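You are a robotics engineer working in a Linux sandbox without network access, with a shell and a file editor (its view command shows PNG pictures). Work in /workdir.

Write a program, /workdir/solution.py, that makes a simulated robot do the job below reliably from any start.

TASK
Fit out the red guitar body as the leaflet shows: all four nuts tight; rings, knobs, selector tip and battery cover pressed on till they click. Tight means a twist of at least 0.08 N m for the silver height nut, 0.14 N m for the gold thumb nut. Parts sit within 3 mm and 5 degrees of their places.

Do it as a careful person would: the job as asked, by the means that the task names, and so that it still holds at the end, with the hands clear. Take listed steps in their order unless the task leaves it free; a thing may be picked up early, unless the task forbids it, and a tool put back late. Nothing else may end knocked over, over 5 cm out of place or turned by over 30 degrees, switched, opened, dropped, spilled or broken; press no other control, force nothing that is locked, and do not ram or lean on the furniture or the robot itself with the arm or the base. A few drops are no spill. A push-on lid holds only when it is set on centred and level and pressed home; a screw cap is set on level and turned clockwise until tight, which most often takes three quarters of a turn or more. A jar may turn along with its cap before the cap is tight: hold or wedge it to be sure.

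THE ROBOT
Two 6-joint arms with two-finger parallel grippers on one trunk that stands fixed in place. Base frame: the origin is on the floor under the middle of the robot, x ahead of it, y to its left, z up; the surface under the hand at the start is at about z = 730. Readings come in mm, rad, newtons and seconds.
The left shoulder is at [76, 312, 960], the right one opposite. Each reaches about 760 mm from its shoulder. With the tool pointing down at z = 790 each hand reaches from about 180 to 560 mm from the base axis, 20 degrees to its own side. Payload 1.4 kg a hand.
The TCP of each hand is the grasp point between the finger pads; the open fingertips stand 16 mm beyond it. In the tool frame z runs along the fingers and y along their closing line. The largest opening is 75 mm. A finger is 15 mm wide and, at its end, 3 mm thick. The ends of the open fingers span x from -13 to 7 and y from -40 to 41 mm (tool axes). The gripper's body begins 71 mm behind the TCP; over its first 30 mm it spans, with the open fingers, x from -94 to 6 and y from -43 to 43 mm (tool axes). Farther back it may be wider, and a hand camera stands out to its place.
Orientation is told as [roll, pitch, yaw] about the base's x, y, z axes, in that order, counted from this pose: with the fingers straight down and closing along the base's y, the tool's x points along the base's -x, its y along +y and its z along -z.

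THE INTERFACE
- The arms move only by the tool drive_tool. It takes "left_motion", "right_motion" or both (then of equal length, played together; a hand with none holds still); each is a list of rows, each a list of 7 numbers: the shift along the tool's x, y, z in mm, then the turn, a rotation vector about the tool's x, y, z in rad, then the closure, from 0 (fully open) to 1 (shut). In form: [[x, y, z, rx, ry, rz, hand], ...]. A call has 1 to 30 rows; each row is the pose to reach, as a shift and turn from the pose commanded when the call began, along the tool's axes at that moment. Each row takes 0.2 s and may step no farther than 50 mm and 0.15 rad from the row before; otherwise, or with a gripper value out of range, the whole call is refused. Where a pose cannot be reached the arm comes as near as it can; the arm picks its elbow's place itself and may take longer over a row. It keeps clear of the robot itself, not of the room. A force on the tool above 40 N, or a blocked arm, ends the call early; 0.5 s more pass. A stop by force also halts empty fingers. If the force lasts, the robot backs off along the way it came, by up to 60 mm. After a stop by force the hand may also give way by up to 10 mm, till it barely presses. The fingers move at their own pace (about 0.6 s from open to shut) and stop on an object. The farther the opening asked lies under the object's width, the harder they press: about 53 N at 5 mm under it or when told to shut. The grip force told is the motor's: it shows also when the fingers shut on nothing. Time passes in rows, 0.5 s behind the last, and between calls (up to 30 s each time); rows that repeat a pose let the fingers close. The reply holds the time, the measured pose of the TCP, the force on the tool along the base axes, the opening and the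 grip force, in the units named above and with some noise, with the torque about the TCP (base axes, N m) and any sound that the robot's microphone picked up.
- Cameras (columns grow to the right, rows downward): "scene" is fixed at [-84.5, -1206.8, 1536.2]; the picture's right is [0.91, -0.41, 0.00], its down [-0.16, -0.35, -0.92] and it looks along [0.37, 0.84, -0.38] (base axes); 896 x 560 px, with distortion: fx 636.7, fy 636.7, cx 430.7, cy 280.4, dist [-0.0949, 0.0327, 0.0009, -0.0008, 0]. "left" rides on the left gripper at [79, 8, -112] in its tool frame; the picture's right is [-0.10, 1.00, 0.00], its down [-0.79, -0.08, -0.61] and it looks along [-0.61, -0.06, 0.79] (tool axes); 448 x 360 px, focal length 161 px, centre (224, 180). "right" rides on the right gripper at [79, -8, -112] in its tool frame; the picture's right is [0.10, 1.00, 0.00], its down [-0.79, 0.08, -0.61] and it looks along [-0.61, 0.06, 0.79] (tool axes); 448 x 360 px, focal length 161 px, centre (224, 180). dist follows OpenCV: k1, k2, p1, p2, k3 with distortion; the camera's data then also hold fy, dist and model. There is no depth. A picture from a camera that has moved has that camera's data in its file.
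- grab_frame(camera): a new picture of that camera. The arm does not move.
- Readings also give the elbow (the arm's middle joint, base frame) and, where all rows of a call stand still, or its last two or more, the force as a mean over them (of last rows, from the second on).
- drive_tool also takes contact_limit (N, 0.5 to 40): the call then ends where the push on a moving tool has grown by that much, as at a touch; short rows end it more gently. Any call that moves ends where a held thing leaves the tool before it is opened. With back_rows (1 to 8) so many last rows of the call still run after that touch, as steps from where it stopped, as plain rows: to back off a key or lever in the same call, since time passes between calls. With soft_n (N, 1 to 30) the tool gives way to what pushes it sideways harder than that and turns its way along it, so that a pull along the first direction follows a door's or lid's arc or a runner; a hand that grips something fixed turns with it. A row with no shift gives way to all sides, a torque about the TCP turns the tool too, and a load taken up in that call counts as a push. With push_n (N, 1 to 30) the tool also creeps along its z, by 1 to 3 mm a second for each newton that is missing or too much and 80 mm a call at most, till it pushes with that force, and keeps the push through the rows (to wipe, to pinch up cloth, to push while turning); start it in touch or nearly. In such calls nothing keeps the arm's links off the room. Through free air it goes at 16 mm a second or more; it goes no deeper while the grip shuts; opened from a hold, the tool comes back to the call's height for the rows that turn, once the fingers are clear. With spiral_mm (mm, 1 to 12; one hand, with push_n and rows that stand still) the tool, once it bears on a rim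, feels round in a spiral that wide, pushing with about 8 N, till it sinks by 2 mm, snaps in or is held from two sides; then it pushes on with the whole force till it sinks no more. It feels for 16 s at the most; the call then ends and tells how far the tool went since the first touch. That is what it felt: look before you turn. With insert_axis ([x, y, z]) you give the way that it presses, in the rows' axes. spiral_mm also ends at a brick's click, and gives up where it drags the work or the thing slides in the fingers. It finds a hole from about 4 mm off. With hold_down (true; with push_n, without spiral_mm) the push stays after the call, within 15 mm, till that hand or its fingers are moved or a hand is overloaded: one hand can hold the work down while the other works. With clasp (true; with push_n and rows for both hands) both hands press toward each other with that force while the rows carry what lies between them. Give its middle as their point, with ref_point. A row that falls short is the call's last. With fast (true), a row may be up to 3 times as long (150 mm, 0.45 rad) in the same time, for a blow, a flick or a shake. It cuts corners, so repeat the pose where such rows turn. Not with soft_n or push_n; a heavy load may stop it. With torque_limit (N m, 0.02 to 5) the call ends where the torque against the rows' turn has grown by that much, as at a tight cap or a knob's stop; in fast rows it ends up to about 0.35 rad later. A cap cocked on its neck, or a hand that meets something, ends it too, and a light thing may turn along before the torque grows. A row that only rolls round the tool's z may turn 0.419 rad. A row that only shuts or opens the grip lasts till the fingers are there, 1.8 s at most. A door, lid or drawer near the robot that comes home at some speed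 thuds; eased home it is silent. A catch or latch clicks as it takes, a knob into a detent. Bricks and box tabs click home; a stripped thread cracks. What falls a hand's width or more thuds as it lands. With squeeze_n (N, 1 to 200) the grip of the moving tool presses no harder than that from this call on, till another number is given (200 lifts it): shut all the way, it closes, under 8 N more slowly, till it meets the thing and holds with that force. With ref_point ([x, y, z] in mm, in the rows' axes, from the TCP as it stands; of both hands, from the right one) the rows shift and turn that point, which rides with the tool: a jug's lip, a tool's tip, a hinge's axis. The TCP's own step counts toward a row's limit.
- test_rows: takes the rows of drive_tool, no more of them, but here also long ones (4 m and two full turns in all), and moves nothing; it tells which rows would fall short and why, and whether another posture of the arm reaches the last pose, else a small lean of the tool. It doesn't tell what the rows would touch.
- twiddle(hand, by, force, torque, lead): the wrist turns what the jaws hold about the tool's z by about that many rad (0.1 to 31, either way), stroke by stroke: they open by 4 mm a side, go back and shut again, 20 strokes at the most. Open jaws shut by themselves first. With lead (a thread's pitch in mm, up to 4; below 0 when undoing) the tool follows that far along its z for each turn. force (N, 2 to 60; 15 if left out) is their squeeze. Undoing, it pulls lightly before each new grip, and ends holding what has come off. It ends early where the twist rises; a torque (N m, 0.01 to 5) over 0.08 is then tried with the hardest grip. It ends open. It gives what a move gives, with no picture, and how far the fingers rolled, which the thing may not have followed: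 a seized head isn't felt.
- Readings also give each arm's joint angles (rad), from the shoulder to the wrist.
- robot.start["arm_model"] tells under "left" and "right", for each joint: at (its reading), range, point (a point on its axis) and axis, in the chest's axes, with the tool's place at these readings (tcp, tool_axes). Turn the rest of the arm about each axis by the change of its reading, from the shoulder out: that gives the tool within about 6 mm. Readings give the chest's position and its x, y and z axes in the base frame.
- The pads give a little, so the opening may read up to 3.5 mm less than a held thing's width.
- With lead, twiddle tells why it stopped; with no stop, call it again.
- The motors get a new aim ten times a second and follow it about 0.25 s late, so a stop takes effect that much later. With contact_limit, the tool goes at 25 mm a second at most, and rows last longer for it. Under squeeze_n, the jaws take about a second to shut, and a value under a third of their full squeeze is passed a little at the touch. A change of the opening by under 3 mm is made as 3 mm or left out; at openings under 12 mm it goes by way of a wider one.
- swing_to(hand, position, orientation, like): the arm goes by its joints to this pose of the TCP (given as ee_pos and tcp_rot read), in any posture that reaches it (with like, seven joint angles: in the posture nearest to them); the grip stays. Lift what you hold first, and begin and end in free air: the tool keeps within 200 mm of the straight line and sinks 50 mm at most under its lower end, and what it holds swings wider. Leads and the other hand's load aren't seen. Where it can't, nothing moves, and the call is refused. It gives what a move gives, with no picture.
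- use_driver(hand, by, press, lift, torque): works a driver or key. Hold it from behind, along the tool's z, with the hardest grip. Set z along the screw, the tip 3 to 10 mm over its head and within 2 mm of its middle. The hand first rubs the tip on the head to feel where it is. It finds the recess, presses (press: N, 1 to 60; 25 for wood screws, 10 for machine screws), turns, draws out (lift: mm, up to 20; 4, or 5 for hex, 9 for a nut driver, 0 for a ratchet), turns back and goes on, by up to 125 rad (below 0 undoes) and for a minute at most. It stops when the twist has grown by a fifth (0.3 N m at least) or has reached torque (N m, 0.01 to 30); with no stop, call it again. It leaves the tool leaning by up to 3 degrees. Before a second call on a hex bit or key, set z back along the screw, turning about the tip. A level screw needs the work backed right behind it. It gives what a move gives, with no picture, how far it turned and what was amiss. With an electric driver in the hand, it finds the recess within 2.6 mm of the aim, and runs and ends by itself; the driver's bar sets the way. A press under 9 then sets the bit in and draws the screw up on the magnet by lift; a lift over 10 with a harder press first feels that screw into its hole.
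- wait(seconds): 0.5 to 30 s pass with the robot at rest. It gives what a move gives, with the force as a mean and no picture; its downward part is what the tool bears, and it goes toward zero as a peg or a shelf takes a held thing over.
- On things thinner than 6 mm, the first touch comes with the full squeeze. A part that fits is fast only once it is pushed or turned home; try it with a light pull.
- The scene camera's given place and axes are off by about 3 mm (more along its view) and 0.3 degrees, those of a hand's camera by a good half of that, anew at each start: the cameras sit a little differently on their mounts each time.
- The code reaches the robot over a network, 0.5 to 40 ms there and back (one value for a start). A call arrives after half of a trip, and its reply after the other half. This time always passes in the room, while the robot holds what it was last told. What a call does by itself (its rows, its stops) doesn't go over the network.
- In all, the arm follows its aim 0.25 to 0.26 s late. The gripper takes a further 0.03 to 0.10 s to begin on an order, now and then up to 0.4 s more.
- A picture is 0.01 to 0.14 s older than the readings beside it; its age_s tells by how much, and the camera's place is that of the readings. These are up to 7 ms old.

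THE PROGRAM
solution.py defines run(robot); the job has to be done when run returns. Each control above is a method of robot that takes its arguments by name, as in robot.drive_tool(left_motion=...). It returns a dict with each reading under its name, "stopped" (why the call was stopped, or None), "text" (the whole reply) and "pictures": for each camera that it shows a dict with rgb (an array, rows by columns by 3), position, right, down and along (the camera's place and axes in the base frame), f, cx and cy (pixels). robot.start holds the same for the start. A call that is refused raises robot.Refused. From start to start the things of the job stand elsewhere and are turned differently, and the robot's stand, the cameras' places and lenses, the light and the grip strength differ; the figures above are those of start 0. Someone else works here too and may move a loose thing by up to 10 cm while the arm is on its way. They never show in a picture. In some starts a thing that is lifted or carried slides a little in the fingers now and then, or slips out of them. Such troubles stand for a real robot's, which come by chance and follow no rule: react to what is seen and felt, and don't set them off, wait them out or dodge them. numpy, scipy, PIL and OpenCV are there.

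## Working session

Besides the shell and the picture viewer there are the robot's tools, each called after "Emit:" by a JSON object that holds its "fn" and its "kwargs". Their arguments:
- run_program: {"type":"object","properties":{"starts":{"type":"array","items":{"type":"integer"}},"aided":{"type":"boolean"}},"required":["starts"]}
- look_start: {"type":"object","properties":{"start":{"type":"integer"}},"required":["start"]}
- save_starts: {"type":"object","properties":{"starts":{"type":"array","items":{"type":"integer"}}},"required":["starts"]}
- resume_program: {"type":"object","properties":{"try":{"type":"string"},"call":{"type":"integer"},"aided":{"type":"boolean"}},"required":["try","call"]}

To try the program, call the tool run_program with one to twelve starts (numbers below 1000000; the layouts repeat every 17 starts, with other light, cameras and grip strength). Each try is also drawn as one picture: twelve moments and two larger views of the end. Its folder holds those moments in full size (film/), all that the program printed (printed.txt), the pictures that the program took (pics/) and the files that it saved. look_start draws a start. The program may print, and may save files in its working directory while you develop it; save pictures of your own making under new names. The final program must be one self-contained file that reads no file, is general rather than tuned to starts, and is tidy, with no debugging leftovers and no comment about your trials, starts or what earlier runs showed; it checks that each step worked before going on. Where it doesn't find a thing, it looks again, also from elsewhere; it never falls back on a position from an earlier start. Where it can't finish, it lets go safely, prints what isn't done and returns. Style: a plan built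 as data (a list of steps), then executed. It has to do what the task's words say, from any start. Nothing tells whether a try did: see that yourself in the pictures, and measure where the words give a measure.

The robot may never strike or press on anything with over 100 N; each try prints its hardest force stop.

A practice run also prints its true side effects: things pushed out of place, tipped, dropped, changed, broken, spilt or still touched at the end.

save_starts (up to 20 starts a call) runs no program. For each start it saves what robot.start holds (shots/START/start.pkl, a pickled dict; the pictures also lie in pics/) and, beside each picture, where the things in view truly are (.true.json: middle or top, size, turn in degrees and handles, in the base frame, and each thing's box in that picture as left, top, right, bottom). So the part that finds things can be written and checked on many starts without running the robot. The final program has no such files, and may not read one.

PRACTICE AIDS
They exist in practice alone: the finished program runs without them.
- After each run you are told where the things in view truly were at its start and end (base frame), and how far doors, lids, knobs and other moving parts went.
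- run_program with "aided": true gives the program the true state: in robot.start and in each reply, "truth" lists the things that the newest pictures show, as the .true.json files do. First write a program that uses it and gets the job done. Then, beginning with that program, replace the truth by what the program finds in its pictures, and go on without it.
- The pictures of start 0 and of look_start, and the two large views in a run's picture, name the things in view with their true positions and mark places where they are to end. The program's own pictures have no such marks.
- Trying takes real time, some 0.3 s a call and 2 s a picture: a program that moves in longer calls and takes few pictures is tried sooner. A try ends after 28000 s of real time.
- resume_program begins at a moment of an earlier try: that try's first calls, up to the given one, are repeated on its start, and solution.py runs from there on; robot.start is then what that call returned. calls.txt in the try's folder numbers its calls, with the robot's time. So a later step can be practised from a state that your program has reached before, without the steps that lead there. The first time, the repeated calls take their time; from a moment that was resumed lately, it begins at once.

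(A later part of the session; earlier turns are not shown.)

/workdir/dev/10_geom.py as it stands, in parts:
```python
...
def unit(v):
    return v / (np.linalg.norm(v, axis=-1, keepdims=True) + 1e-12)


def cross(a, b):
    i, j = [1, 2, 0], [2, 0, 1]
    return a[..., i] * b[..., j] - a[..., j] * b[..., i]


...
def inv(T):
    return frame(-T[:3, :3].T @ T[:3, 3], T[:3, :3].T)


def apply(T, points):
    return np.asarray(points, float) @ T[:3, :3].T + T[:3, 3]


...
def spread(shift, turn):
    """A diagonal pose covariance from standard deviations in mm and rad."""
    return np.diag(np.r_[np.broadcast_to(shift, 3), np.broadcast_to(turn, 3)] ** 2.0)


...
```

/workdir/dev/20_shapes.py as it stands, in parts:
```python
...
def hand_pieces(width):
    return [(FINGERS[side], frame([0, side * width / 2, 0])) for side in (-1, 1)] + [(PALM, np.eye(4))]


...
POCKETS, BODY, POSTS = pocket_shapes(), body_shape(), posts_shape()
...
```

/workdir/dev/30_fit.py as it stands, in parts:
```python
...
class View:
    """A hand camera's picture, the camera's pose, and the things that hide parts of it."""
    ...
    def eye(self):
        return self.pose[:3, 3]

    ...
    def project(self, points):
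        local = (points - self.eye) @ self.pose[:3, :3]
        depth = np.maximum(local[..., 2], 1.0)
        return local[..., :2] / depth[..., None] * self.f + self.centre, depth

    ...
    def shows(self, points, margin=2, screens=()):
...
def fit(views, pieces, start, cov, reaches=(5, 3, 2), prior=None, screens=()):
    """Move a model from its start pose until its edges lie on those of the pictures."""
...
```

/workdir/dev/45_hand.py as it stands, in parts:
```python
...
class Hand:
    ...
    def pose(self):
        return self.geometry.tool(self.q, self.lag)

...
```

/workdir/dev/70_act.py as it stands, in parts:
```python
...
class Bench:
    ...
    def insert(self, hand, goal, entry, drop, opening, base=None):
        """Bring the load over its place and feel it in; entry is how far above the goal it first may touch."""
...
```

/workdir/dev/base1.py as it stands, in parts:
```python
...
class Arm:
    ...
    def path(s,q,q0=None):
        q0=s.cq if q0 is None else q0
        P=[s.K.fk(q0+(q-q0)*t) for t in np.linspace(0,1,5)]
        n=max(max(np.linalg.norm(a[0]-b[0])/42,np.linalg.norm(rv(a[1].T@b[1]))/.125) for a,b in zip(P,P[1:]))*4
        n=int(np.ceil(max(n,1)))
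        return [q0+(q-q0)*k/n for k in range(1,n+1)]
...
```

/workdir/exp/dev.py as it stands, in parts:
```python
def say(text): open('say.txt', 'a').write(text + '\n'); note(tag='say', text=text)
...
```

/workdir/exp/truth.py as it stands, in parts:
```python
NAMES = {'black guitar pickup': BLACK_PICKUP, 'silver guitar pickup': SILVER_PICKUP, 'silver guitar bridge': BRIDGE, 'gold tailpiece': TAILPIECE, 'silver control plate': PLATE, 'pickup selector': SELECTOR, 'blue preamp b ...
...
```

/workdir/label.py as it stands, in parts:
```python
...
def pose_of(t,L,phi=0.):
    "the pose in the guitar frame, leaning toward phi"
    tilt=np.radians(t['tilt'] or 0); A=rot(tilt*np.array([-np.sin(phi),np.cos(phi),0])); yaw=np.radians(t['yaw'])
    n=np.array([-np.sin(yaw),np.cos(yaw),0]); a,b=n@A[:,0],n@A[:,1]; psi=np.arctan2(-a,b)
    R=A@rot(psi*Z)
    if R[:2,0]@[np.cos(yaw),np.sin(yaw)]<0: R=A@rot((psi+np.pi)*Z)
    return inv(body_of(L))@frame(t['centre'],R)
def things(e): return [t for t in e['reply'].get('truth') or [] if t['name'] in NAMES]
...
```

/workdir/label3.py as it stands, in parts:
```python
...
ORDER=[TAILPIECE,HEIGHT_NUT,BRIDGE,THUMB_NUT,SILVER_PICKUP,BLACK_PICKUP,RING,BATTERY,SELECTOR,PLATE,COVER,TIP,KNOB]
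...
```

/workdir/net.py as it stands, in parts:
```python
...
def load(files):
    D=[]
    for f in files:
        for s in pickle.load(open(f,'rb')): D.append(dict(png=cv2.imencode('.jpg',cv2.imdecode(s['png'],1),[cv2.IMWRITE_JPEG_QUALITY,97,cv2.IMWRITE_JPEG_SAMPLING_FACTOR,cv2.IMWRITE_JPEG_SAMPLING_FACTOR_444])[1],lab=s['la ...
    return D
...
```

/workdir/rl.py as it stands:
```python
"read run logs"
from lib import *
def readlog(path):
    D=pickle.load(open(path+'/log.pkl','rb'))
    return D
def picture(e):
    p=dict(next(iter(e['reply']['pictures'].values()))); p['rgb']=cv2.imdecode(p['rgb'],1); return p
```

```bash
cd /workdir && cat runs/018_start46/say.txt | grep -v 'hover score' | awk '/^thumb/{t=1} t||!/^  s[0-9] |^  s10/' | cut -c1-150 | sed 's/tilt 0.00 turn 180//' | tail -52; for s in 49; do echo "=== $s"; cat runs/018_start$s/say.txt | cut -c1-170; done
```

```text
  s15 sq 40 tilt 0.13 turn 180: e6 -63 Tz 0.33 d0 z6; e6 -40 Tz 0.08 d0 z6; e6 -74 Tz 0.51 d0 z6
  s16 sq 60 tilt 0.13 turn 180: e6 -59 Tz 0.38 d0 z6; e6 -23 Tz 0.07 d0 z6; e6 -84 Tz 0.69 d0 z6
  s17 sq 60 tilt 0.13 turn 180: e6 -69 Tz 0.41 d0 z6; e6 -41 Tz 0.07 d0 z6; e6 -76 Tz 0.64 d0 z6
bridge t 991 call 555
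  left cost 2.4 tilt 0.15 final True miss [-0.2  1.7  3.9] width 13.0 of 14
  peck 0 aim [0. 0.] landed [-0.7  0.3 13.4] now [-0.8  0.3  5.2]
  down: miss [0.2 0.7 0.9] [0.2 0.  0.2] F [-0.1, 0.1, -2.9] lift 0.0
  let go at 15.0, true [-82.  -2.  15.] yaw -89.0 tilt 0
thumb nut t 1030 call 576
  left cost 1.7 tilt 0.01 final True miss [-0.1  2.   0.8] width 18.5 of 21
  peck 0 aim [0. 0.] landed [ 0.3 -0.6  6.3] now [-0.5 -1.2  4.7]
  peck 1 aim [-0.2  0.8] landed [-0.1  0.   4.8] now [-0.4  1.2  1.1]
  down: miss [-0.3  0.6  3.3] [ 0.5 -0.   0.1] F [-2.2, 1.1, -1.2] lift 0.0
  let go at 25.6, true [-129.  -43.   28.] yaw -83.0 tilt 0
  s0 sq 5 : e6 -35 Tz 0.04 d57 z28; e6 -36 Tz 0.05 d60 z28; e6 -36 Tz 0.11 d60 z27
  s1 sq 5 : e6 -33 Tz 0.07 d59 z27; e6 -38 Tz 0.07 d60 z27; e6 -36 Tz 0.12 d60 z27
  s2 sq 5 : e6 -33 Tz 0.09 d58 z27; e6 -34 Tz 0.07 d60 z27; e6 -39 Tz 0.09 d60 z26
  s3 sq 5 : e6 -35 Tz 0.06 d59 z26; e6 -36 Tz 0.09 d60 z26; e6 -38 Tz 0.08 d60 z26
  s4 sq 5 : e6 -33 Tz 0.07 d59 z26; e6 -35 Tz 0.06 d60 z26; e6 -33 Tz 0.08 d60 z25
  s5 sq 5 : e6 -33 Tz 0.09 d59 z25; e6 -32 Tz 0.07 d60 z25; e6 -38 Tz 0.07 d60 z25
  s6 sq 5 : e6 -35 Tz 0.09 d59 z25; e6 -35 Tz 0.09 d60 z25; e6 -37 Tz 0.08 d60 z24
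  s7 sq 5 : e6 -35 Tz 0.08 d59 z24; e6 -30 Tz 0.09 d61 z24; e6 -39 Tz 0.08 d59 z24
  s8 sq 5 : e6 -37 Tz 0.09 d59 z24; e6 -38 Tz 0.10 d60 z24; e6 -41 Tz 0.09 d60 z23
  s9 sq 5 : e6 -27 Tz 0.11 d59 z23; e6 -37 Tz 0.09 d60 z23; e6 -42 Tz 0.12 d60 z23
  s10 sq 5 : e6 -26 Tz 0.10 d59 z23; e6 -40 Tz 0.10 d60 z23; e6 -40 Tz 0.05 d60 z22
  s11 sq 5 : e6 -38 Tz 0.08 d59 z22; e6 -41 Tz 0.09 d60 z22; e6 -31 Tz 0.11 d59 z22
  s12 sq 5 : e6 -18 Tz 0.13 d13 z22; e6 -19 Tz 0.07 d1 z22; e6 -33 Tz 0.08 d0 z22
  s13 sq 10 : e6 -38 Tz 0.07 d8 z22; e6 -1 Tz 0.01 d0 z22stopped (left hand): the held thing left the tool; the commanded pose is no
  s14 sq 15 : e6 -18 Tz 0.05 d12 z22; e6 16 Tz -0.07 d0 z22; e6 -31 Tz 0.07 d0 z22
thumb nut t 1441 call 806
  left cost 1.7 tilt 0.01 final True miss [ 0.5 -0.1 -1.1] width 18.5 of 21
  peck 0 aim [0. 0.] landed [ 0.1 -2.   3.7] now [-0.1 -1.3  0.3]
  down: miss [-0.6  1.   2.9] [-0.1  0.1  0.2] F [2.7, -0.9, 0.8] lift 0.0
  let go at 25.8, true [-130.   39.   28.] yaw 127.0 tilt 0
  s0 sq 10 tilt 0.13 turn 180: e6 -32 Tz 0.09 d57 z28; e6 -28 Tz 0.08 d60 z28; e6 -38 Tz 0.09 d58 z27
  s1 sq 10 tilt 0.13 turn 180: e6 -33 Tz 0.08 d48 z27; e6 -36 Tz 0.10 d60 z27; e6 -34 Tz 0.08 d60 z27
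  s2 sq 10 tilt 0.13 turn 180: e6 -37 Tz 0.04 d58 z27; e6 -36 Tz 0.10 d60 z27; e6 -36 Tz 0.08 d59 z26
  s3 sq 10 tilt 0.13 turn 180: e6 -30 Tz 0.09 d59 z26; e6 -39 Tz 0.11 d60 z26; e6 -40 Tz 0.11 d60 z26
  s4 sq 10 tilt 0.13 turn 180: e6 -35 Tz 0.06 d59 z26; e6 -39 Tz 0.10 d60 z26; e6 -39 Tz 0.09 d60 z25
  s5 sq 10 tilt 0.13 turn 180: e6 -36 Tz 0.12 d59 z25; e6 -35 Tz 0.08 d60 z25; e6 -38 Tz 0.09 d60 z25
  s6 sq 10 tilt 0.13 turn 180: e6 -26 Tz 0.10 d59 z25; e6 -21 Tz 0.11 d60 z25; e6 -40 Tz 0.08 d59 z24
  s7 sq 10 tilt 0.13 turn 180: e6 -32 Tz 0.10 d59 z24; e6 -30 Tz 0.10 d60 z24; e6 -40 Tz 0.09 d60 z24
  s8 sq 10 tilt 0.13 turn 180: e6 -5 Tz 0.05 d8 z24; e6 -26 Tz 0.08 d0 z24; e6 -27 Tz 0.04 d0 z24
  s9 sq 20 tilt 0.13 turn 180: e6 -33 Tz 0.06 d57 z24; e6 -36 Tz 0.11 d59 z24; e6 -39 Tz 0.07 d58 z23
  s10 sq 20 tilt 0.13 turn 180: e6 -30 Tz 0.07 d48 z23; e6 -36 Tz 0.06 d59 z23; e6 -43 Tz 0.13 d60 z23
  s11 sq 20 tilt 0.13 turn 180: e6 -0 Tz -0.03 d13 z23; e6 -23 Tz 0.06 d0 z23; e6 -28 Tz 0.09 d0 z23
  s12 sq 30 tilt 0.13 turn 180: e6 -22 Tz 0.08 d64 z23; e6 -38 Tz 0.14 d59 z23; e6 -41 Tz 0.14 d60 z22
  s13 sq 30 tilt 0.13 turn 180: e6 -35 Tz 0.10 d59 z22; e6 -43 Tz 0.12 d59 z22; e6 -50 Tz 0.22 d60 z22
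  s14 sq 30 tilt 0.13 turn 180: e6 -29 Tz 0.24 d14 z22; e6 -35 Tz 0.03 d22 z22; e6 -47 Tz 0.34 d0 z22
  s15 sq 40 tilt 0.13 turn 180: e6 -45 Tz 0.24 d0 z22; e6 -54 Tz 0.22 d12 z22; e6 -58 Tz 0.19 d17 z22
  s16 sq 60 tilt 0.13 turn 180: e6 -10 Tz 0.04 d0 z22; e6 -23 Tz 0.13 d0 z22; e6 -31 Tz 0.08 d0 z22
  s17 sq 60 tilt 0.13 turn 180: e6 -43 Tz 0.11 d8 z22; e6 -85 Tz 0.66 d0 z22; e6 -79 Tz 0.44 d2 z22
=== 49
[517.  -8.]
silver pickup t 83 call 49
  hover score 0.60
  left cost 2.7 tilt 0.39 final True miss [ 1.6 -3.6 -3.7] width 37.4 of 38
  peck 0 aim [0. 0.] landed [-2.2 -4.3 14.1] now [-0.9 -5.2 10.6]
  peck 1 aim [0. 0.] landed [-0.4 -2.2 12.3] now [-1.5 -3.3 10.7]
  peck 2 aim [0. 0.] landed [-1.1 -2.2 11.3] now [-0.5 -2.7 10.8]
  peck 3 aim [0. 0.] landed [-1.  -1.  12.1] now [-2.  -1.2 11.1]
  peck 4 aim [0.2 0.2] landed [-0.8 -0.  11.2] now [-0.7 -0.4 10.7]
  peck 5 aim [0.8 0.2] landed [ 1.3  0.3 13.8] now [ 0.2 -2.8 10.8]
  peck 6 aim [0. 1.] landed [ 0.6  0.  11.7] now [-1.9 -0.4 10.5]
  peck 7 aim [-0.2  1.5] landed [-1.6  0.5 11.3] now [-0.4 -0.6 10.7]
  peck 8 aim [0.  1.5] landed [-1.3  1.1 14.6] now [-1.4 -2.2 10.4]
  peck 9 aim [0.2 1.5] landed [ 1.4  2.2 10.7] now [0.6 2.9 7.1]
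  down: miss [-1.2  0.8  1.7] [0.8 0.1 0. ] F [1.1, 0.4, -0.7] lift 6.5
  let go at 5.6, true [-30.  -2.  -1.] yaw -90.0 tilt 0
black pickup t 277 call 135
  hover score 0.76
  left cost 5.0 tilt 0.65 final True miss [-0.3 -0.9 -0.7] width 37.4 of 38
  peck 0 aim [0. 0.] landed [-3.4 -3.4 12.8] now [-5.3 -4.6 11.2]
  peck 1 aim [0. 0.] landed [-0.7 -1.2 11.2] now [-1.3 -1.2 10.6]
  peck 2 aim [0.2 0.2] landed [-1.2 -2.4 11.8] now [-2.4 -2.1 10.3]
  peck 3 aim [0.2 0.2] landed [-1.5 -1.3 11.1] now [-0.4 -2.  10. ]
  down: miss [-0.1 -0.1 10.8] [ 0.1 -0.2  0.1] F [-2.3, 2.3, 3.5] lift 2.0
  let go at 9.9, true [46. -5.  6.] yaw 88.0 tilt 13
ring t 383 call 183
  hover score 0.71
  hover score 0.64
  hover score 0.69
  left cost 11.5 tilt 0.01 final False miss [-0.5  1.4  0.7] width 51.0 of 52
  hover score 0.72
  hover score 0.77
  left cost 11.0 tilt 0.01 final False miss [-0.2  1.4  2. ] width 51.0 of 52
  hover score 0.73
  hover score 0.76
  left cost 11.1 tilt 0.01 final False miss [ 0.5 -0.1  1.2] width 51.0 of 52
  hover score 0.72
  hover score 0.76
  left cost 11.1 tilt 0.00 final False miss [ 0.1 -0.9  1.1] width 51.0 of 52
  hover score 0.73
  hover score 0.76
  left cost 11.5 tilt 0.01 final False miss [ 0.9 -1.5  0.7] width 51.0 of 52
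  TROUBLE no good hold of the ring was found
ring t 540 call 263
  hover score 0.62
  left cost 12.5 tilt 0.01 final False miss [ 0.2 -1.9 -0.2] width 8.8 of 10
  hover score 0.72
  hover score 0.71
  right cost 11.0 tilt 0.01 final False miss [-0.5  0.4  0.5] width 51.0 of 52
  hover score 0.71
  right cost 10.9 tilt 0.00 final False miss [ 0.5  2.4 -0.1] width 51.0 of 52
  hover score 0.72
  right cost 10.9 tilt 0.01 final False miss [ 0.2 -0.7  0.5] width 51.0 of 52
  hover score 0.68
  right cost 3.4 tilt 0.26 final True miss [-0.   0.6  0.5] width 50.7 of 52
  peck 0 aim [0. 0.] landed [ 0.7  0.3 11.4] now [ 1.  -0.5  6. ]
  down: miss [-0.1  0.1  7.4] [ 0.6  0.5 -0. ] F [-2.8, -1.3, -0.3] lift 0.0
  before: [46. -2. 11.]
  press 6: z 10.0 true [46. -2. 11.] 
  press 12: z 7.9 true [47. -2. 10.] 
  press 18: z 5.2 true [47. -2.  9.] 
  press 25: z -1.2 true [46. -1.  4.] heard: snap
  press 32: z -8.2 true [46. -1.  4.] 
  let go at 3.9, true [46. -1.  4.] yaw -90.0 tilt 0
battery t 716 call 355
  hover score 0.76
  right cost 15.4 tilt 0.02 final False miss [ 0.1  1.7 -0.4] width 25.2 of 26
  hover score 0.67
  left cost 9.2 tilt 0.55 final True miss [-1.3  0.8  1.4] width 46.9 of 48
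  peck 0 aim [0. 0.] landed [-0.4  0.7 17.8] now [ 0.4 -1.2 15.3]
  peck 1 aim [ 0.2 -0.5] landed [ 1.1 -0.1 18.2] now [-0.2 -1.7 15. ]
  peck 2 aim [-0.5 -0.8] landed [-1.3 -0.2 15.3] now [ 0.4 -1.2 15.1]
  peck 3 aim [ 0.  -1.2] landed [-0.2 -0.5 17.5] now [-0.3 -3.1 15.1]
  peck 4 aim [0.8 1.5] landed [-0.4 -0.  16.6] now [ 0.  -1.3 15. ]
  peck 5 aim [0.8 1.5] landed [ 0.2  0.3 15.1] now [ 0.5  1.3 11.9]
  down: miss [-0.8  2.3  1.1] [0.3 0.1 0.1] F [0.2, 0.0, -1.4] lift 10.6
  let go at 2.0, true [-90.  88. -14.] yaw -90.0 tilt 0
selector t 859 call 420
  hover score 0.65
  hover score 0.66
  hover score 0.59
  right cost 1.7 tilt 0.02 final True miss [ 0.5  0.2 -0.3] width 24.1 of 15
  peck 0 aim [0. 0.] landed [-0.1  0.2 16.6] now [ 0.8  1.3 11.2]
  peck 1 aim [ 0.5 -0.8] landed [ 0.3 -1.5 13.5] now [-0.5  1.5 10.8]
  peck 2 aim [1.  0.5] landed [ 1.4  0.3 12.4] now [-1.4  4.1  9.3]
  down: miss [-1.9  0.8  5.5] [0.6 0.6 0. ] F [-0.9, -0.6, 1.7] lift 0.0
  let go at 10.1, true [ 64. -79.   5.] yaw -14.0 tilt 0
control plate t 957 call 467
  hover score 0.62
  right cost 3.8 tilt 0.27 final True miss [ 0.9 -0.6  5.8] width 10.5 of 5.4
  peck 0 aim [0. 0.] landed [-1.2  1.7 12.2] now [-0.9  0.5  7.9]
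  down: miss [ 1.8 -0.8  3.4] [ 0.1 -0.1 -0.1] F [1.5, 1.4, 1.4] lift 0.0
  let go at 4.4, true [-96. -84.   2.] yaw -91.0 tilt 0
battery cover t 1014 call 494
  hover score 0.60
  right cost 11.6 tilt 0.32 final False miss [-0.6  2.   5.6] width 10.5 of 11.2
  hover score 0.59
  left cost 4.1 tilt 0.52 final True miss [0.3 0.8 2.3] width 30.6 of 33
  peck 0 aim [0. 0.] landed [ 1.2 -0.2  3.8] now [2.  1.5 0.8]
  down: miss [-0.3  1.6  3.3] [0.2 0.2 0.1] F [-3.8, 2.5, 0.6] lift 0.0
  before: [-89.  87.   7.]
  press 6: z 4.3 true [-90.  87.   7.] 
  press 12: z 1.5 true [-88.  89.  11.] 
  press 18: z 4.5 true [-90.  87.   5.] stops so far: 1
  press 25: z 4.3 true [-90.  87.   5.] stops so far: 2
  press 32: z 4.3 true [-90.  87.   5.] stops so far: 3
  let go at 4.0, true [-90.  87.   5.] yaw 91.0 tilt 0
selector tip t 1109 call 547
  hover score 0.84
  right cost 4.9 tilt 0.92 final True miss [-3.5  1.8 -1.9] width 10.9 of 12
  peck 0 aim [0. 0.] landed [-2.7 -0.6 14.6] now [-3.5 -1.1 14.1]
  peck 1 aim [0. 0.] landed [-2.6 -1.8 12.8] now [-5.8 -5.1  4.1]
  down: miss [-1.3  0.1  2.3] [0.5 0.  0.5] F [-0.1, -2.3, 0.6] lift 0.0
  before: [ 57. -89.  20.]
  press 6: z 22.8 true [ 57. -89.  20.] stops so far: 3
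  press 12: z 12.8 true [ 53. -94.  11.] stops so far: 3
  press 18: z 10.9 true [ 52. -95.  11.] stops so far: 3
  press 25: z 7.7 true [ 51. -96.  10.] stops so far: 3
  press 32: z 5.6 true [ 50. -97.  10.] stops so far: 3
  let go at 13.5, true [ 50. -97.   9.] yaw 149.0 tilt 0
knob t 1200 call 597
  hover score 0.78
  hover score 0.76
  left cost 1.4 tilt 0.01 final True miss [ 0.6 -0.2 -1.3] width 19.7 of 21
  peck 0 aim [0. 0.] landed [-0.2 -1.2 12.2] now [ 0.1 -1.5 11.9]
  peck 1 aim [0.  0.5] landed [ 0.7  1.6 12.4] now [ 1.5  0.6 12.3]
  peck 2 aim [-0.2  0.2] landed [ 0.7 -1.3 12.6] now [-0.4 -1.2 12.1]
  peck 3 aim [-0.5  0.2] landed [ 0.7  0.4 12.1] now [ 0.6  0.4 11.8]
  peck 4 aim [-1.   0.2] landed [-1.6 -0.1 11.7] now [-3.3 -2.1  1.4]
  down: miss [0.1 0.8 2.8] [ 0.3  0.1 -0.1] F [1.1, -0.4, 0.6] lift 0.0
  before: [-125.  -86.   16.]
  press 6: z 15.1 true [-125.  -86.   16.] stops so far: 3
  press 12: z 14.2 true [-125.  -86.   16.] stops so far: 3
  press 18: z 13.2 true [-125.  -86.   16.] stops so far: 3
  press 25: z 10.1 true [-125.  -85.   15.] heard: snap | stops so far: 3
  press 32: z 5.2 true [-125.  -85.   15.] stops so far: 3
  let go at 14.2, true [-125.  -85.   15.] yaw -15.0 tilt 0
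knob t 1313 call 659
  hover score 0.75
  right cost 1.6 tilt 0.02 final True miss [-3.6 -2.9 -0.5] width 19.0 of 21
  peck 0 aim [0. 0.] landed [-3.3 -4.5 10.3] now [-4.7 -5.8  9.9]
  peck 1 aim [0. 0.] landed [-3.8 -4.4 10.1] now [-4.9 -5.3  9.6]
  peck 2 aim [0. 0.] landed [-1.9 -3.1 10.2] now [-3.8 -5.3  9.7]
  peck 3 aim [0. 0.] landed [-3.4 -2.4  9.1] now [-3.3 -3.2 -1.1]
  down: miss [-0.5  0.9  1.1] [0.9 0.1 0.5] F [0.0, -0.3, 0.6] lift 0.0
  before: [-69. -86.  16.]
  press 6: z 12.3 true [-69. -86.  16.] stops so far: 3
  press 12: z 10.3 true [-69. -86.  16.] stops so far: 3
  press 18: z 9.6 true [-69. -86.  16.] stops so far: 3
  press 25: z 6.3 true [-69. -86.  16.] stops so far: 3
  press 32: z -0.8 true [-69. -86.  15.] heard: snap | stops so far: 3
  let go at 12.0, true [-69. -85.  15.] yaw -3.0 tilt 0
```

```bash
cd /workdir && for s in 50 48; do echo "=== $s"; cat runs/018_start$s/say.txt | grep -v 'hover score' | awk '/^  peck/{n++; last=$0; if(n<=2) print; next} {if(n>2) print "  ... " last; n=0; print}' | sed 's/| stops so far.*//; s/stops so far.*//; s/\] \[.*F/] F/' | cut -c1-120; done
```

```text
=== 50
[ 467. -108.]
silver pickup t 82 call 49
  left cost 3.2 tilt 0.39 final True miss [-0.3  0.6  0.4] width 37.5 of 38
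  peck 0 aim [0. 0.] landed [-0.6 -1.8 13.5] now [-0.2 -3.1  9.7]
  down: miss [ 0.1 -0.7 11. ] F [2.0, -1.8, 2.0] lift 1.9
  let go at 10.1, true [-30.  -7.   6.] yaw -92.0 tilt 13
black pickup t 134 call 75
  left cost 5.5 tilt 0.77 final True miss [-0.8 -0.5 -2.2] width 37.5 of 38
  peck 0 aim [0. 0.] landed [-0.7 -1.1 16.1] now [-3.1 -3.3 11.7]
  peck 1 aim [0.2 0.2] landed [-0.1 -1.1 12.6] now [-0.3 -1.2 11.8]
  ...   peck 15 aim [-0.5  1.8] landed [ 0.3  0.5 13.8] now [-0.6 -1.3 10.3]
  TROUBLE the black pickup did not go in
ring t 433 call 207
  left cost 13.3 tilt 0.02 final False miss [0.3 3.  5.4] width 4.9 of 6.2
  left cost 4.7 tilt 0.40 final True miss [-0.2  0.6 -0.4] width 50.8 of 52
  peck 0 aim [0. 0.] landed [ 0.  -0.7 12.8] now [-1.7 -1.8  5.6]
  down: miss [0.1 0.7 7. ] F [2.1, -1.8, 0.6] lift 0.4
  before: [-31.  -4.  11.]
  press 6: z 9.1 true [-31.  -4.  11.] 
  press 12: z 6.9 true [-31.  -4.  10.] 
  press 18: z 3.5 true [-31.  -4.   9.] 
  press 25: z -1.5 true [-31.  -4.   8.] 
  press 32: z 3.3 true [-31.  -4.   5.] 
  let go at 3.7, true [-31.  -4.   5.] yaw -90.0 tilt 1
ring t 558 call 271
  TROUBLE no way was found to take the ring
battery t 561 call 273
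  right cost 9.2 tilt 0.56 final True miss [-0.8  0.8  0.8] width 46.7 of 48
  peck 0 aim [0. 0.] landed [-1.3 -1.4 15.6] now [ 0.  -2.3 15. ]
  peck 1 aim [0.  0.2] landed [-1.   0.6 17.6] now [-1.3 -1.8 15.1]
  ...   peck 15 aim [2.  1.5] landed [ 0.1  2.5 17.6] now [ 1.5  0.6 14.9]
  TROUBLE the battery did not go in
selector t 830 call 392
  right cost 4.9 tilt 0.23 final True miss [ 1.6 -0.4  2.4] width 14.3 of 15
  peck 0 aim [0. 0.] landed [ 0.1  0.8 15. ] now [ 0.5  1.6 14.7]
  peck 1 aim [ 0.  -0.8] landed [ 0.7  0.1 14.8] now [ 1.1  1.  14.5]
  ...   peck 3 aim [-1.  -0.5] landed [-2.   1.3 14.5] now [-1.   3.6  8.7]
  down: miss [0.3 0.5 1. ] F [0.0, -0.7, 1.0] lift 0.0
  let go at 5.4, true [ 63. -79.   5.] yaw 3.0 tilt 0
control plate t 900 call 427
  right cost 2.5 tilt 0.05 final True miss [-0.3  0.2  0.9] width 29.4 of 30
  peck 0 aim [0. 0.] landed [ 0.1 -0.2 13.9] now [ 0.2 -1.3  5. ]
  down: miss [-0.7  0.2  2.7] F [5.8, 3.8, 0.0] lift 0.9
  let go at 4.3, true [-97. -85.   2.] yaw 90.0 tilt 0
battery cover t 949 call 451
  right cost 4.0 tilt 0.51 final True miss [-1.4 -3.   1.1] width 30.8 of 33
  peck 0 aim [0. 0.] landed [ 0.5 -1.9  2.1] now [ 0.  -2.2  1.8]
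  down: miss [0.  1.6 4.2] F [6.7, 3.8, 2.6] lift 0.0
  before: [-89.1  85.6  17.3]
  press 6: z 5.8 true [-89.1  85.6  17.3] 
  press 12: z 4.3 true [-89.1  85.6  17.3] 
  press 18: z 2.3 true [-89.1  85.6  17.3] 
  press 25: z 6.0 true [-89.1  85.6  17.3] 
  press 32: z 5.9 true [-89.1  85.6  17.3] 
  let go at 6.0, true [-88.5  88.    5.8] yaw 0 tilt None
selector tip t 1010 call 490
  TROUBLE no way was found to take the selector tip
knob t 1014 call 492
  right cost 1.4 tilt 0.01 final True miss [-0.6  0.1 -0.5] width 19.2 of 21
  peck 0 aim [0. 0.] landed [ 0.3  0.1 12. ] now [-0.4 -1.7  3. ]
  down: miss [-0.   0.3  2.5] F [-0.2, -0.2, -0.4] lift 0.0
  before: [-125.  -84.   16.]
  press 6: z 14.2 true [-125.  -84.   17.] 
  press 12: z 13.4 true [-125.  -84.   16.] 
  press 18: z 12.4 true [-125.  -84.   16.] 
  press 25: z 10.5 true [-125.  -84.   15.] heard: snap 
  press 32: z 9.2 true [-125.  -84.   15.] 
  let go at 13.5, true [-125.  -84.   15.] yaw -92.0 tilt 0
knob t 1077 call 531
  right cost 2.3 tilt 0.01 final True miss [-0.1 -0.3 -0.2] width 18.9 of 21
  peck 0 aim [0. 0.] landed [-0.3  0.  12.2] now [-0.4 -0.5  5.6]
  down: miss [-0.3  0.5  2.6] F [2.0, 1.6, 0.8] lift 0.0
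  before: [-68. -84.  16.]
  press 6: z 14.7 true [-68. -84.  16.] 
  press 12: z 13.8 true [-68. -84.  16.] 
  press 18: z 13.1 true [-68. -84.  16.] 
  press 25: z 11.3 true [-69. -84.  15.] heard: snap 
  press 32: z 9.7 true [-69. -84.  15.] 
  let go at 13.8, true [-69. -84.  15.] yaw 92.0 tilt 0
=== 48
[467. -58.]
silver pickup t 84 call 49
  left cost 2.7 tilt 0.27 final True miss [-0.1 -0.9 -1.3] width 37.4 of 38
  peck 0 aim [0. 0.] landed [-1.4 -1.2 14. ] now [-2.5 -2.1 10.1]
  peck 1 aim [0.2 0. ] landed [-1.6 -0.  10.5] now [-0.4 -0.8  9.5]
  down: miss [-0.2 -0.  10.7] F [1.2, -0.7, 0.6] lift 1.5
  let go at 9.4, true [-30.  -5.   6.] yaw -91.0 tilt 13
black pickup t 150 call 81
  left cost 4.5 tilt 0.64 final True miss [ 0.3 -1.3 -0.5] width 37.4 of 38
  peck 0 aim [0. 0.] landed [-0.8 -0.2 16.5] now [-1.9 -4.  11. ]
  peck 1 aim [0.8 0.2] landed [-0.2 -1.6 11.4] now [-0.5 -1.8 11.1]
  ...   peck 15 aim [1.2 0.8] landed [ 0.6 -0.1 13.2] now [-0.3 -2.1 10.9]
  TROUBLE the black pickup did not go in
ring t 461 call 218
  left cost 4.1 tilt 0.27 final True miss [-0.1 -0.1  0.7] width 50.8 of 52
  peck 0 aim [0. 0.] landed [-0.9 -0.8 10.9] now [-0.6  0.   4. ]
  down: miss [0.8 0.5 2.1] F [2.0, -2.0, 0.6] lift 0.0
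  before: [-30.  -1.   6.]
  press 6: z 3.8 true [-30.   0.   8.] 
  press 12: z 2.9 true [-30.  -1.   5.] 
  press 18: z 1.8 true [-30.  -1.   6.] 
  press 25: z -1.7 true [-30.  -1.   4.] heard: snap
  press 32: z -6.9 true [-30.  -1.   4.] 
  let go at 3.3, true [-30.  -1.   4.] yaw 90.0 tilt 0
ring t 529 call 259
  left cost 12.8 tilt 0.39 final False miss [ 0.6 -0.6  2. ] width 0.0 of 10
  right cost 2.2 tilt 0.00 final True miss [-0.1 -1.2 -0.3] width 0.0 of 52
  peck 0 aim [0. 0.] landed [ 2.4 -3.3 10. ] now [ 2.1 -4.7  2.5]
  down: miss [-1.1  1.6  0.7] F [4.5, 1.4, -0.3] lift 0.0
  before: [-30.  -1.   4.]
  press 6: z 0.6 true [-30.  -1.   4.] 
  press 12: z -12.0 true [-30.  -1.   4.] 
  press 18: z -13.4 true [-30.  -1.   4.] 
  press 25: z -14.2 true [-30.  -1.   4.] 
  press 32: z -16.1 true [-30.  -1.   4.] 
  let go at -11.1, true [-26.  -2.   9.] yaw 90.0 tilt 2
battery t 644 call 315
  TROUBLE no way was found to take the battery
selector t 648 call 317
  right cost 1.6 tilt 0.01 final True miss [-1.  -2.9 -0.6] width 23.8 of 15
  peck 0 aim [0. 0.] landed [-0.8  0.1 13.6] now [ 0.6  0.8 13.1]
  peck 1 aim [0.8 0. ] landed [ 0.7  0.2 13.2] now [ 0.8  0.6 12.8]
  ...   peck 15 aim [0.8 2.5] landed [ 1.   1.  13.6] now [ 0.9  1.5 13.1]
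  TROUBLE the selector did not go in
control plate t 886 call 428
  right cost 2.6 tilt 0.04 final True miss [-0.3 -0.6 -0.4] width 29.3 of 30
  peck 0 aim [0. 0.] landed [-0.6  0.  16.9] now [-0.3 -0.4 16.2]
  peck 1 aim [0.8 0. ] landed [ 1.4 -1.3 16.2] now [ 1.1 -1.5 15.9]
  ...   peck 9 aim [-0.2 -2. ] landed [-1.2 -3.  15.1] now [-0.4 -5.2  6.3]
  down: miss [1.4 0.9 1.7] F [3.6, 2.1, 0.4] lift 1.8
  let go at 4.1, true [-92. -85.   2.] yaw 89.0 tilt 0
battery cover t 1061 call 509
  right cost 4.8 tilt 0.65 final True miss [-0.2  0.2  1.7] width 30.7 of 33
  peck 0 aim [0. 0.] landed [-0.4 -0.8  6.6] now [-0.8 -1.3  5.9]
  peck 1 aim [0.2 0.5] landed [-1.   3.   6.6] now [-1.5  2.6  6.3]
  ...   peck 15 aim [2.2 0.2] landed [1.4 0.3 6.3] now [ 0.5 -1.9  3.4]
  TROUBLE the battery cover did not go in
selector tip t 1335 call 629
  right cost 3.8 tilt 0.72 final True miss [-0.4  0.7  0.7] width 11.3 of 12
  peck 0 aim [0. 0.] landed [ 0.9 -1.4  8.4] now [ 3.3 -8.4 -0.6]
  down: miss [ 2.  -2.4 -2.3] F [0.8, -0.3, -0.6] lift 0.0
  before: [ 73. -91.  18.]
  press 6: z 11.0 true [  74. -100.   11.] 
  press 12: z 9.7 true [  74. -100.   11.] 
  press 18: z 11.1 true [  74. -100.   11.] 
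  press 25: z 10.9 true [  74. -100.   11.] 
  press 32: z 11.1 true [ 74. -99.  11.] 
  let go at 10.1, true [  74. -101.    9.] yaw 162.0 tilt 0
knob t 1401 call 674
  right cost 1.4 tilt 0.02 final True miss [ 0.6 -1.3 -0.4] width 19.0 of 21
  peck 0 aim [0. 0.] landed [ 0.6  0.5 13.2] now [ 2.6 -2.1  6.7]
  down: miss [-0.6 -0.2  5. ] F [2.5, 1.4, 1.3] lift 0.0
  before: [-118.  -86.   16.]
  press 6: z 17.9 true [-118.  -86.   16.] 
  press 12: z 16.4 true [-118.  -86.   16.] 
  press 18: z 14.5 true [-118.  -86.   15.] heard: snap
  press 25: z 12.0 true [-118.  -86.   15.] 
  press 32: z 6.9 true [-118.  -86.   15.] 
  let go at 17.2, true [-118.  -86.   15.] yaw -165.0 tilt 0
knob t 1455 call 710
  right cost 2.0 tilt 0.26 final True miss [ 0.8 -2.8 -0.5] width 19.0 of 21
  peck 0 aim [0. 0.] landed [-1.8  0.1 11.5] now [-1.1  0.6 11.2]
  peck 1 aim [0.2 0. ] landed [ 1.5 -0.5 11.4] now [ 1.2 -0.9 11.1]
  ...   peck 15 aim [0.8 2.2] landed [ 0.7  2.7 11.4] now [ 0.8  2.7 11.2]
  TROUBLE the knob did not go in
```

```bash
cd /workdir
cat > tmp/bias.py <<'E'
import sys; sys.path.insert(0,'/workdir')
from label3 import *
K={k.name:k for k in ORDER}; R={k:[] for k in K}
for f in sorted(glob.glob('data/set_017*')):
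    for s in pickle.load(open(f,'rb')):
        v=None
        for name,T in s['parts']:
            d=np.linalg.norm(T[:3,3]-s['camera'][:3,3])
            if d>230 or T[2,2]<.99: continue
            if v is None: v=View(dict(rgb=cv2.imdecode(s['png'],1),f=s['f'],cx=s['cx'],cy=s['cy']),s['camera'],[(sh,s['tool']@l) for sh,l in hand_pieces(s['width'])])
            if v.shows(apply(T,K[name].corners),5).mean()<.9 or abs(v.project(T[:3,3])[0][0]-224)>110: continue
            r=fit([v],K[name].shape,T,spread(6,.01),(4,3,2),screens=[(BODY,np.eye(4))]); u=unit(T[:3,3]-v.eye); e=r.pose[:3,3]-T[:3,3]
            r2=fit([v],K[name].shape,T,spread([5,5,.01],[.001,.001,.03]),(4,3,2),screens=[(BODY,np.eye(4))]); e2=r2.pose[:3,3]-T[:3,3]; a=unit(u*[1,1,0])
            R[name].append((e@u,np.linalg.norm(e-u*(e@u)),r.score,(u@np.linalg.inv(r.information[:3,:3]+1e-4*np.eye(3))@u)**.5,e2@a,e2@cross(Z,a)))
for k,r in R.items():
    r=np.array(r); m=np.median(r,0); sd=1.48*np.median(abs(r-m),0)
    print('%-14s n%3d depth %5.1f +-%4.1f (told %.1f) across %.1f score %.2f | on ground: along %.1f+-%.1f side %.1f+-%.1f'%(k,len(r),m[0],sd[0],m[3],m[1],m[2],m[4],sd[4],m[5],sd[5]))
E
OMP_NUM_THREADS=1 python3 tmp/bias.py; cat > tmp/err.py <<'E'
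import sys; sys.path.insert(0,'/workdir')
from label import *
for run in sys.argv[1:]:
    L=int(run.split('start')[1])%17; d=readlog('runs/'+run)
    for e in d['log']:
        if e['call']=='grab_frame': pic=e
        if e.get('tag')=='load' and np.linalg.norm(e['pose'][:2,3])<140 and e['pose'][2,3]<62:
            ps=[pose_of(t,L)[:3,3]-[-2,-1,1] for t in things(pic) if NAMES[t['name']].name==e['kind']]
            if not ps: continue
            p=min(ps,key=lambda p:np.linalg.norm(p-e['pose'][:3,3])); u=unit(p-e['view'][:3,3]); er=e['pose'][:3,3]-p
            print(L,pic['n'],'%-14s'%e['kind'],'err',er.round(1),'along %.1f'%(er@u),'rest',(er-u*(er@u)).round(1),'sight',u.round(2),'%.2f'%e['score'])
E
python3 tmp/err.py 018_start49 018_start48 018_start50 018_start46| awk '{k=$1 $3 $4; if(k!=p && NR>1) print l; p=k; l=$0} END{print l}'
```

```text
tailpiece      n 29 depth   1.3 +- 0.9 (told 0.8) across 0.4 score 0.78 | on ground: along 0.5+-0.3 side -0.1+-0.3
height nut     n 62 depth   3.9 +- 2.5 (told 2.9) across 0.4 score 0.76 | on ground: along 0.2+-0.3 side -0.1+-0.3
bridge         n 24 depth   2.5 +- 1.5 (told 1.0) across 0.3 score 0.70 | on ground: along 0.3+-0.3 side -0.1+-0.2
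thumb nut      n 65 depth   2.1 +- 2.2 (told 2.3) across 0.2 score 0.81 | on ground: along 0.0+-0.2 side -0.0+-0.2
silver pickup  n 35 depth   6.4 +- 2.4 (told 0.6) across 0.4 score 0.67 | on ground: along 0.2+-0.3 side -0.0+-0.4
black pickup   n 29 depth   5.1 +- 1.4 (told 0.6) across 0.3 score 0.84 | on ground: along 0.1+-0.3 side -0.0+-0.2
ring           n 32 depth   1.5 +- 0.6 (told 0.4) across 0.2 score 0.79 | on ground: along 0.2+-0.2 side 0.0+-0.2
battery        n 24 depth   5.2 +- 1.0 (told 1.5) across 0.4 score 0.78 | on ground: along 0.1+-0.6 side -0.1+-0.3
selector       n 39 depth   0.5 +- 1.7 (told 1.6) across 0.3 score 0.72 | on ground: along 0.2+-0.2 side -0.1+-0.2
control plate  n 22 depth  -1.6 +- 1.7 (told 0.6) across 0.7 score 0.66 | on ground: along -0.0+-0.2 side -0.2+-0.3
battery cover  n 14 depth   3.1 +- 1.0 (told 0.6) across 0.8 score 0.72 | on ground: along -0.2+-0.5 side -0.3+-0.4
15 65 silver pickup  err [ 0.7  4.3 -1.7] along 4.5 rest [0.5 0.7 1. ] sight [ 0.04  0.81 -0.58] 0.59
15 149 black pickup   err [-0.   4.6 -2.5] along 5.2 rest [-0.3  0.1  0.2] sight [ 0.05  0.86 -0.51] 0.58
15 330 ring           err [-0.5  0.8  0.5] along 0.2 rest [-0.5  0.6  0.7] sight [-0.05  0.72 -0.69] 0.61
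15 383 battery        err [-0.   3.1 -0.6] along 3.0 rest [-0.2  0.4  0.8] sight [ 0.05  0.89 -0.46] 0.67
15 439 selector       err [ 1.1  0.2 -0.6] along 1.1 rest [ 0.6 -0.1  0.3] sight [ 0.44  0.31 -0.85] 0.37
15 484 control plate  err [-2.7  1.7  8.1] along -3.2 rest [-4.6  3.   5.9] sight [-0.6   0.41 -0.69] 0.37
15 521 battery cover  err [-0.8  2.7 -0.1] along 2.3 rest [-1.   0.6  1. ] sight [ 0.06  0.87 -0.48] 0.60
15 564 selector tip   err [-1.   1.9  4.8] along -4.8 rest [-0.6  2.  -0.1] sight [ 0.1  0.  -1. ] 0.50
15 678 knob           err [-2.6 -1.8 -0.5] along 1.8 rest [-2.3 -0.9  1.1] sight [-0.19 -0.51 -0.84] 0.61
14 65 silver pickup  err [ 0.8  3.9 -2.9] along 4.8 rest [0.6 0.5 0.5] sight [ 0.04  0.7  -0.72] 0.57
14 98 black pickup   err [-0.6  5.  -1.7] along 5.2 rest [-1.   0.2  0.4] sight [ 0.08  0.91 -0.4 ] 0.55
14 289 ring           err [73.3  1.8 21.9] along -49.0 rest [ 51.5  22.5 -16.9] sight [-0.44  0.42 -0.79] 0.24
14 333 selector       err [-3.8  0.9  1.8] along -3.3 rest [-2.1  1.6 -0.9] sight [ 0.52  0.21 -0.83] 0.59
14 445 control plate  err [-1.7  0.1  1.5] along -0.5 rest [-2.   0.1  1.1] sight [-0.5  -0.05 -0.87] 0.68
14 522 battery cover  err [-3.  -1.1  2. ] along -1.7 rest [-3.1  0.5  1.4] sight [-0.03  0.92 -0.39] 0.55
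14 645 selector tip   err [-3.3  1.1  1.7] along -0.3 rest [-3.2  1.4  1.6] sight [ 0.3   0.93 -0.21] 0.90
14 727 knob           err [-1.7 -0.1  1. ] along -1.4 rest [-1.4  0.2 -0.3] sight [ 0.26  0.19 -0.95] 0.63
16 64 silver pickup  err [-0.2  3.9 -2.1] along 4.3 rest [-0.3  0.4  0.5] sight [ 0.03  0.79 -0.61] 0.72
16 91 black pickup   err [-0.4  3.8 -0.1] along 3.6 rest [-0.5  0.3  0.9] sight [ 0.04  0.96 -0.26] 0.65
16 242 ring           err [-0.5  0.5  0. ] along 0.4 rest [-0.6  0.2  0.3] sight [ 0.05  0.82 -0.57] 0.73
16 287 battery        err [-0.7  2.7 -0.8] along 2.8 rest [-0.6  0.2  0.4] sight [-0.05  0.9  -0.43] 0.70
16 405 selector       err [-0.4  3.3  1.1] along 3.0 rest [-0.9  0.3  1.5] sight [ 0.14  0.98 -0.14] 0.56
16 443 control plate  err [ 0.3 -0.1 -0.3] along 0.1 rest [ 0.4 -0.1 -0.2] sight [-0.55 -0.07 -0.83] 0.66
16 544 knob           err [-1.5  0.7  0.2] along 0.7 rest [-1.1  0.6  0.8] sight [-0.52  0.08 -0.85] 0.76
12 63 tailpiece      err [-0.3  0.9 -0. ] along 0.5 rest [-0.3  0.6  0.4] sight [ 0.05  0.53 -0.85] 0.56
12 302 height nut     err [-1.4  1.1 -1.3] along 2.1 rest [-0.4  0.5  0.4] sight [-0.46  0.31 -0.84] 0.37
12 568 bridge         err [-0.2  2.1 -1.2] along 2.2 rest [-0.2  0.8  0.6] sight [ 0.03  0.61 -0.79] 0.68
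12 826 thumb nut      err [ 2.3 -0.2 -2.1] along 2.8 rest [1.  0.7 0.3] sight [ 0.44 -0.32 -0.84] 0.52
numpy/_core/fromnumeric.py:3860: RuntimeWarning: Mean of empty slice.
  return _methods._mean(a, axis=axis, dtype=dtype,
numpy/_core/_methods.py:144: RuntimeWarning: invalid value encountered in scalar divide
  ret = ret.dtype.type(ret / rcount)
Traceback (most recent call last):
  File "/workdir/tmp/bias.py", line 17, in <module>
    print('%-14s n%3d depth %5.1f +-%4.1f (told %.1f) across %.1f score %.2f | on ground: along %.1f+-%.1f side %.1f+-%.1f'%(k,len(r),m[0],sd[0],m[3],m[1],m[2],m[4],sd[4],m[5],sd[5]))
                                                                                                                                      ~^^^
IndexError: invalid index to scalar variable.
```

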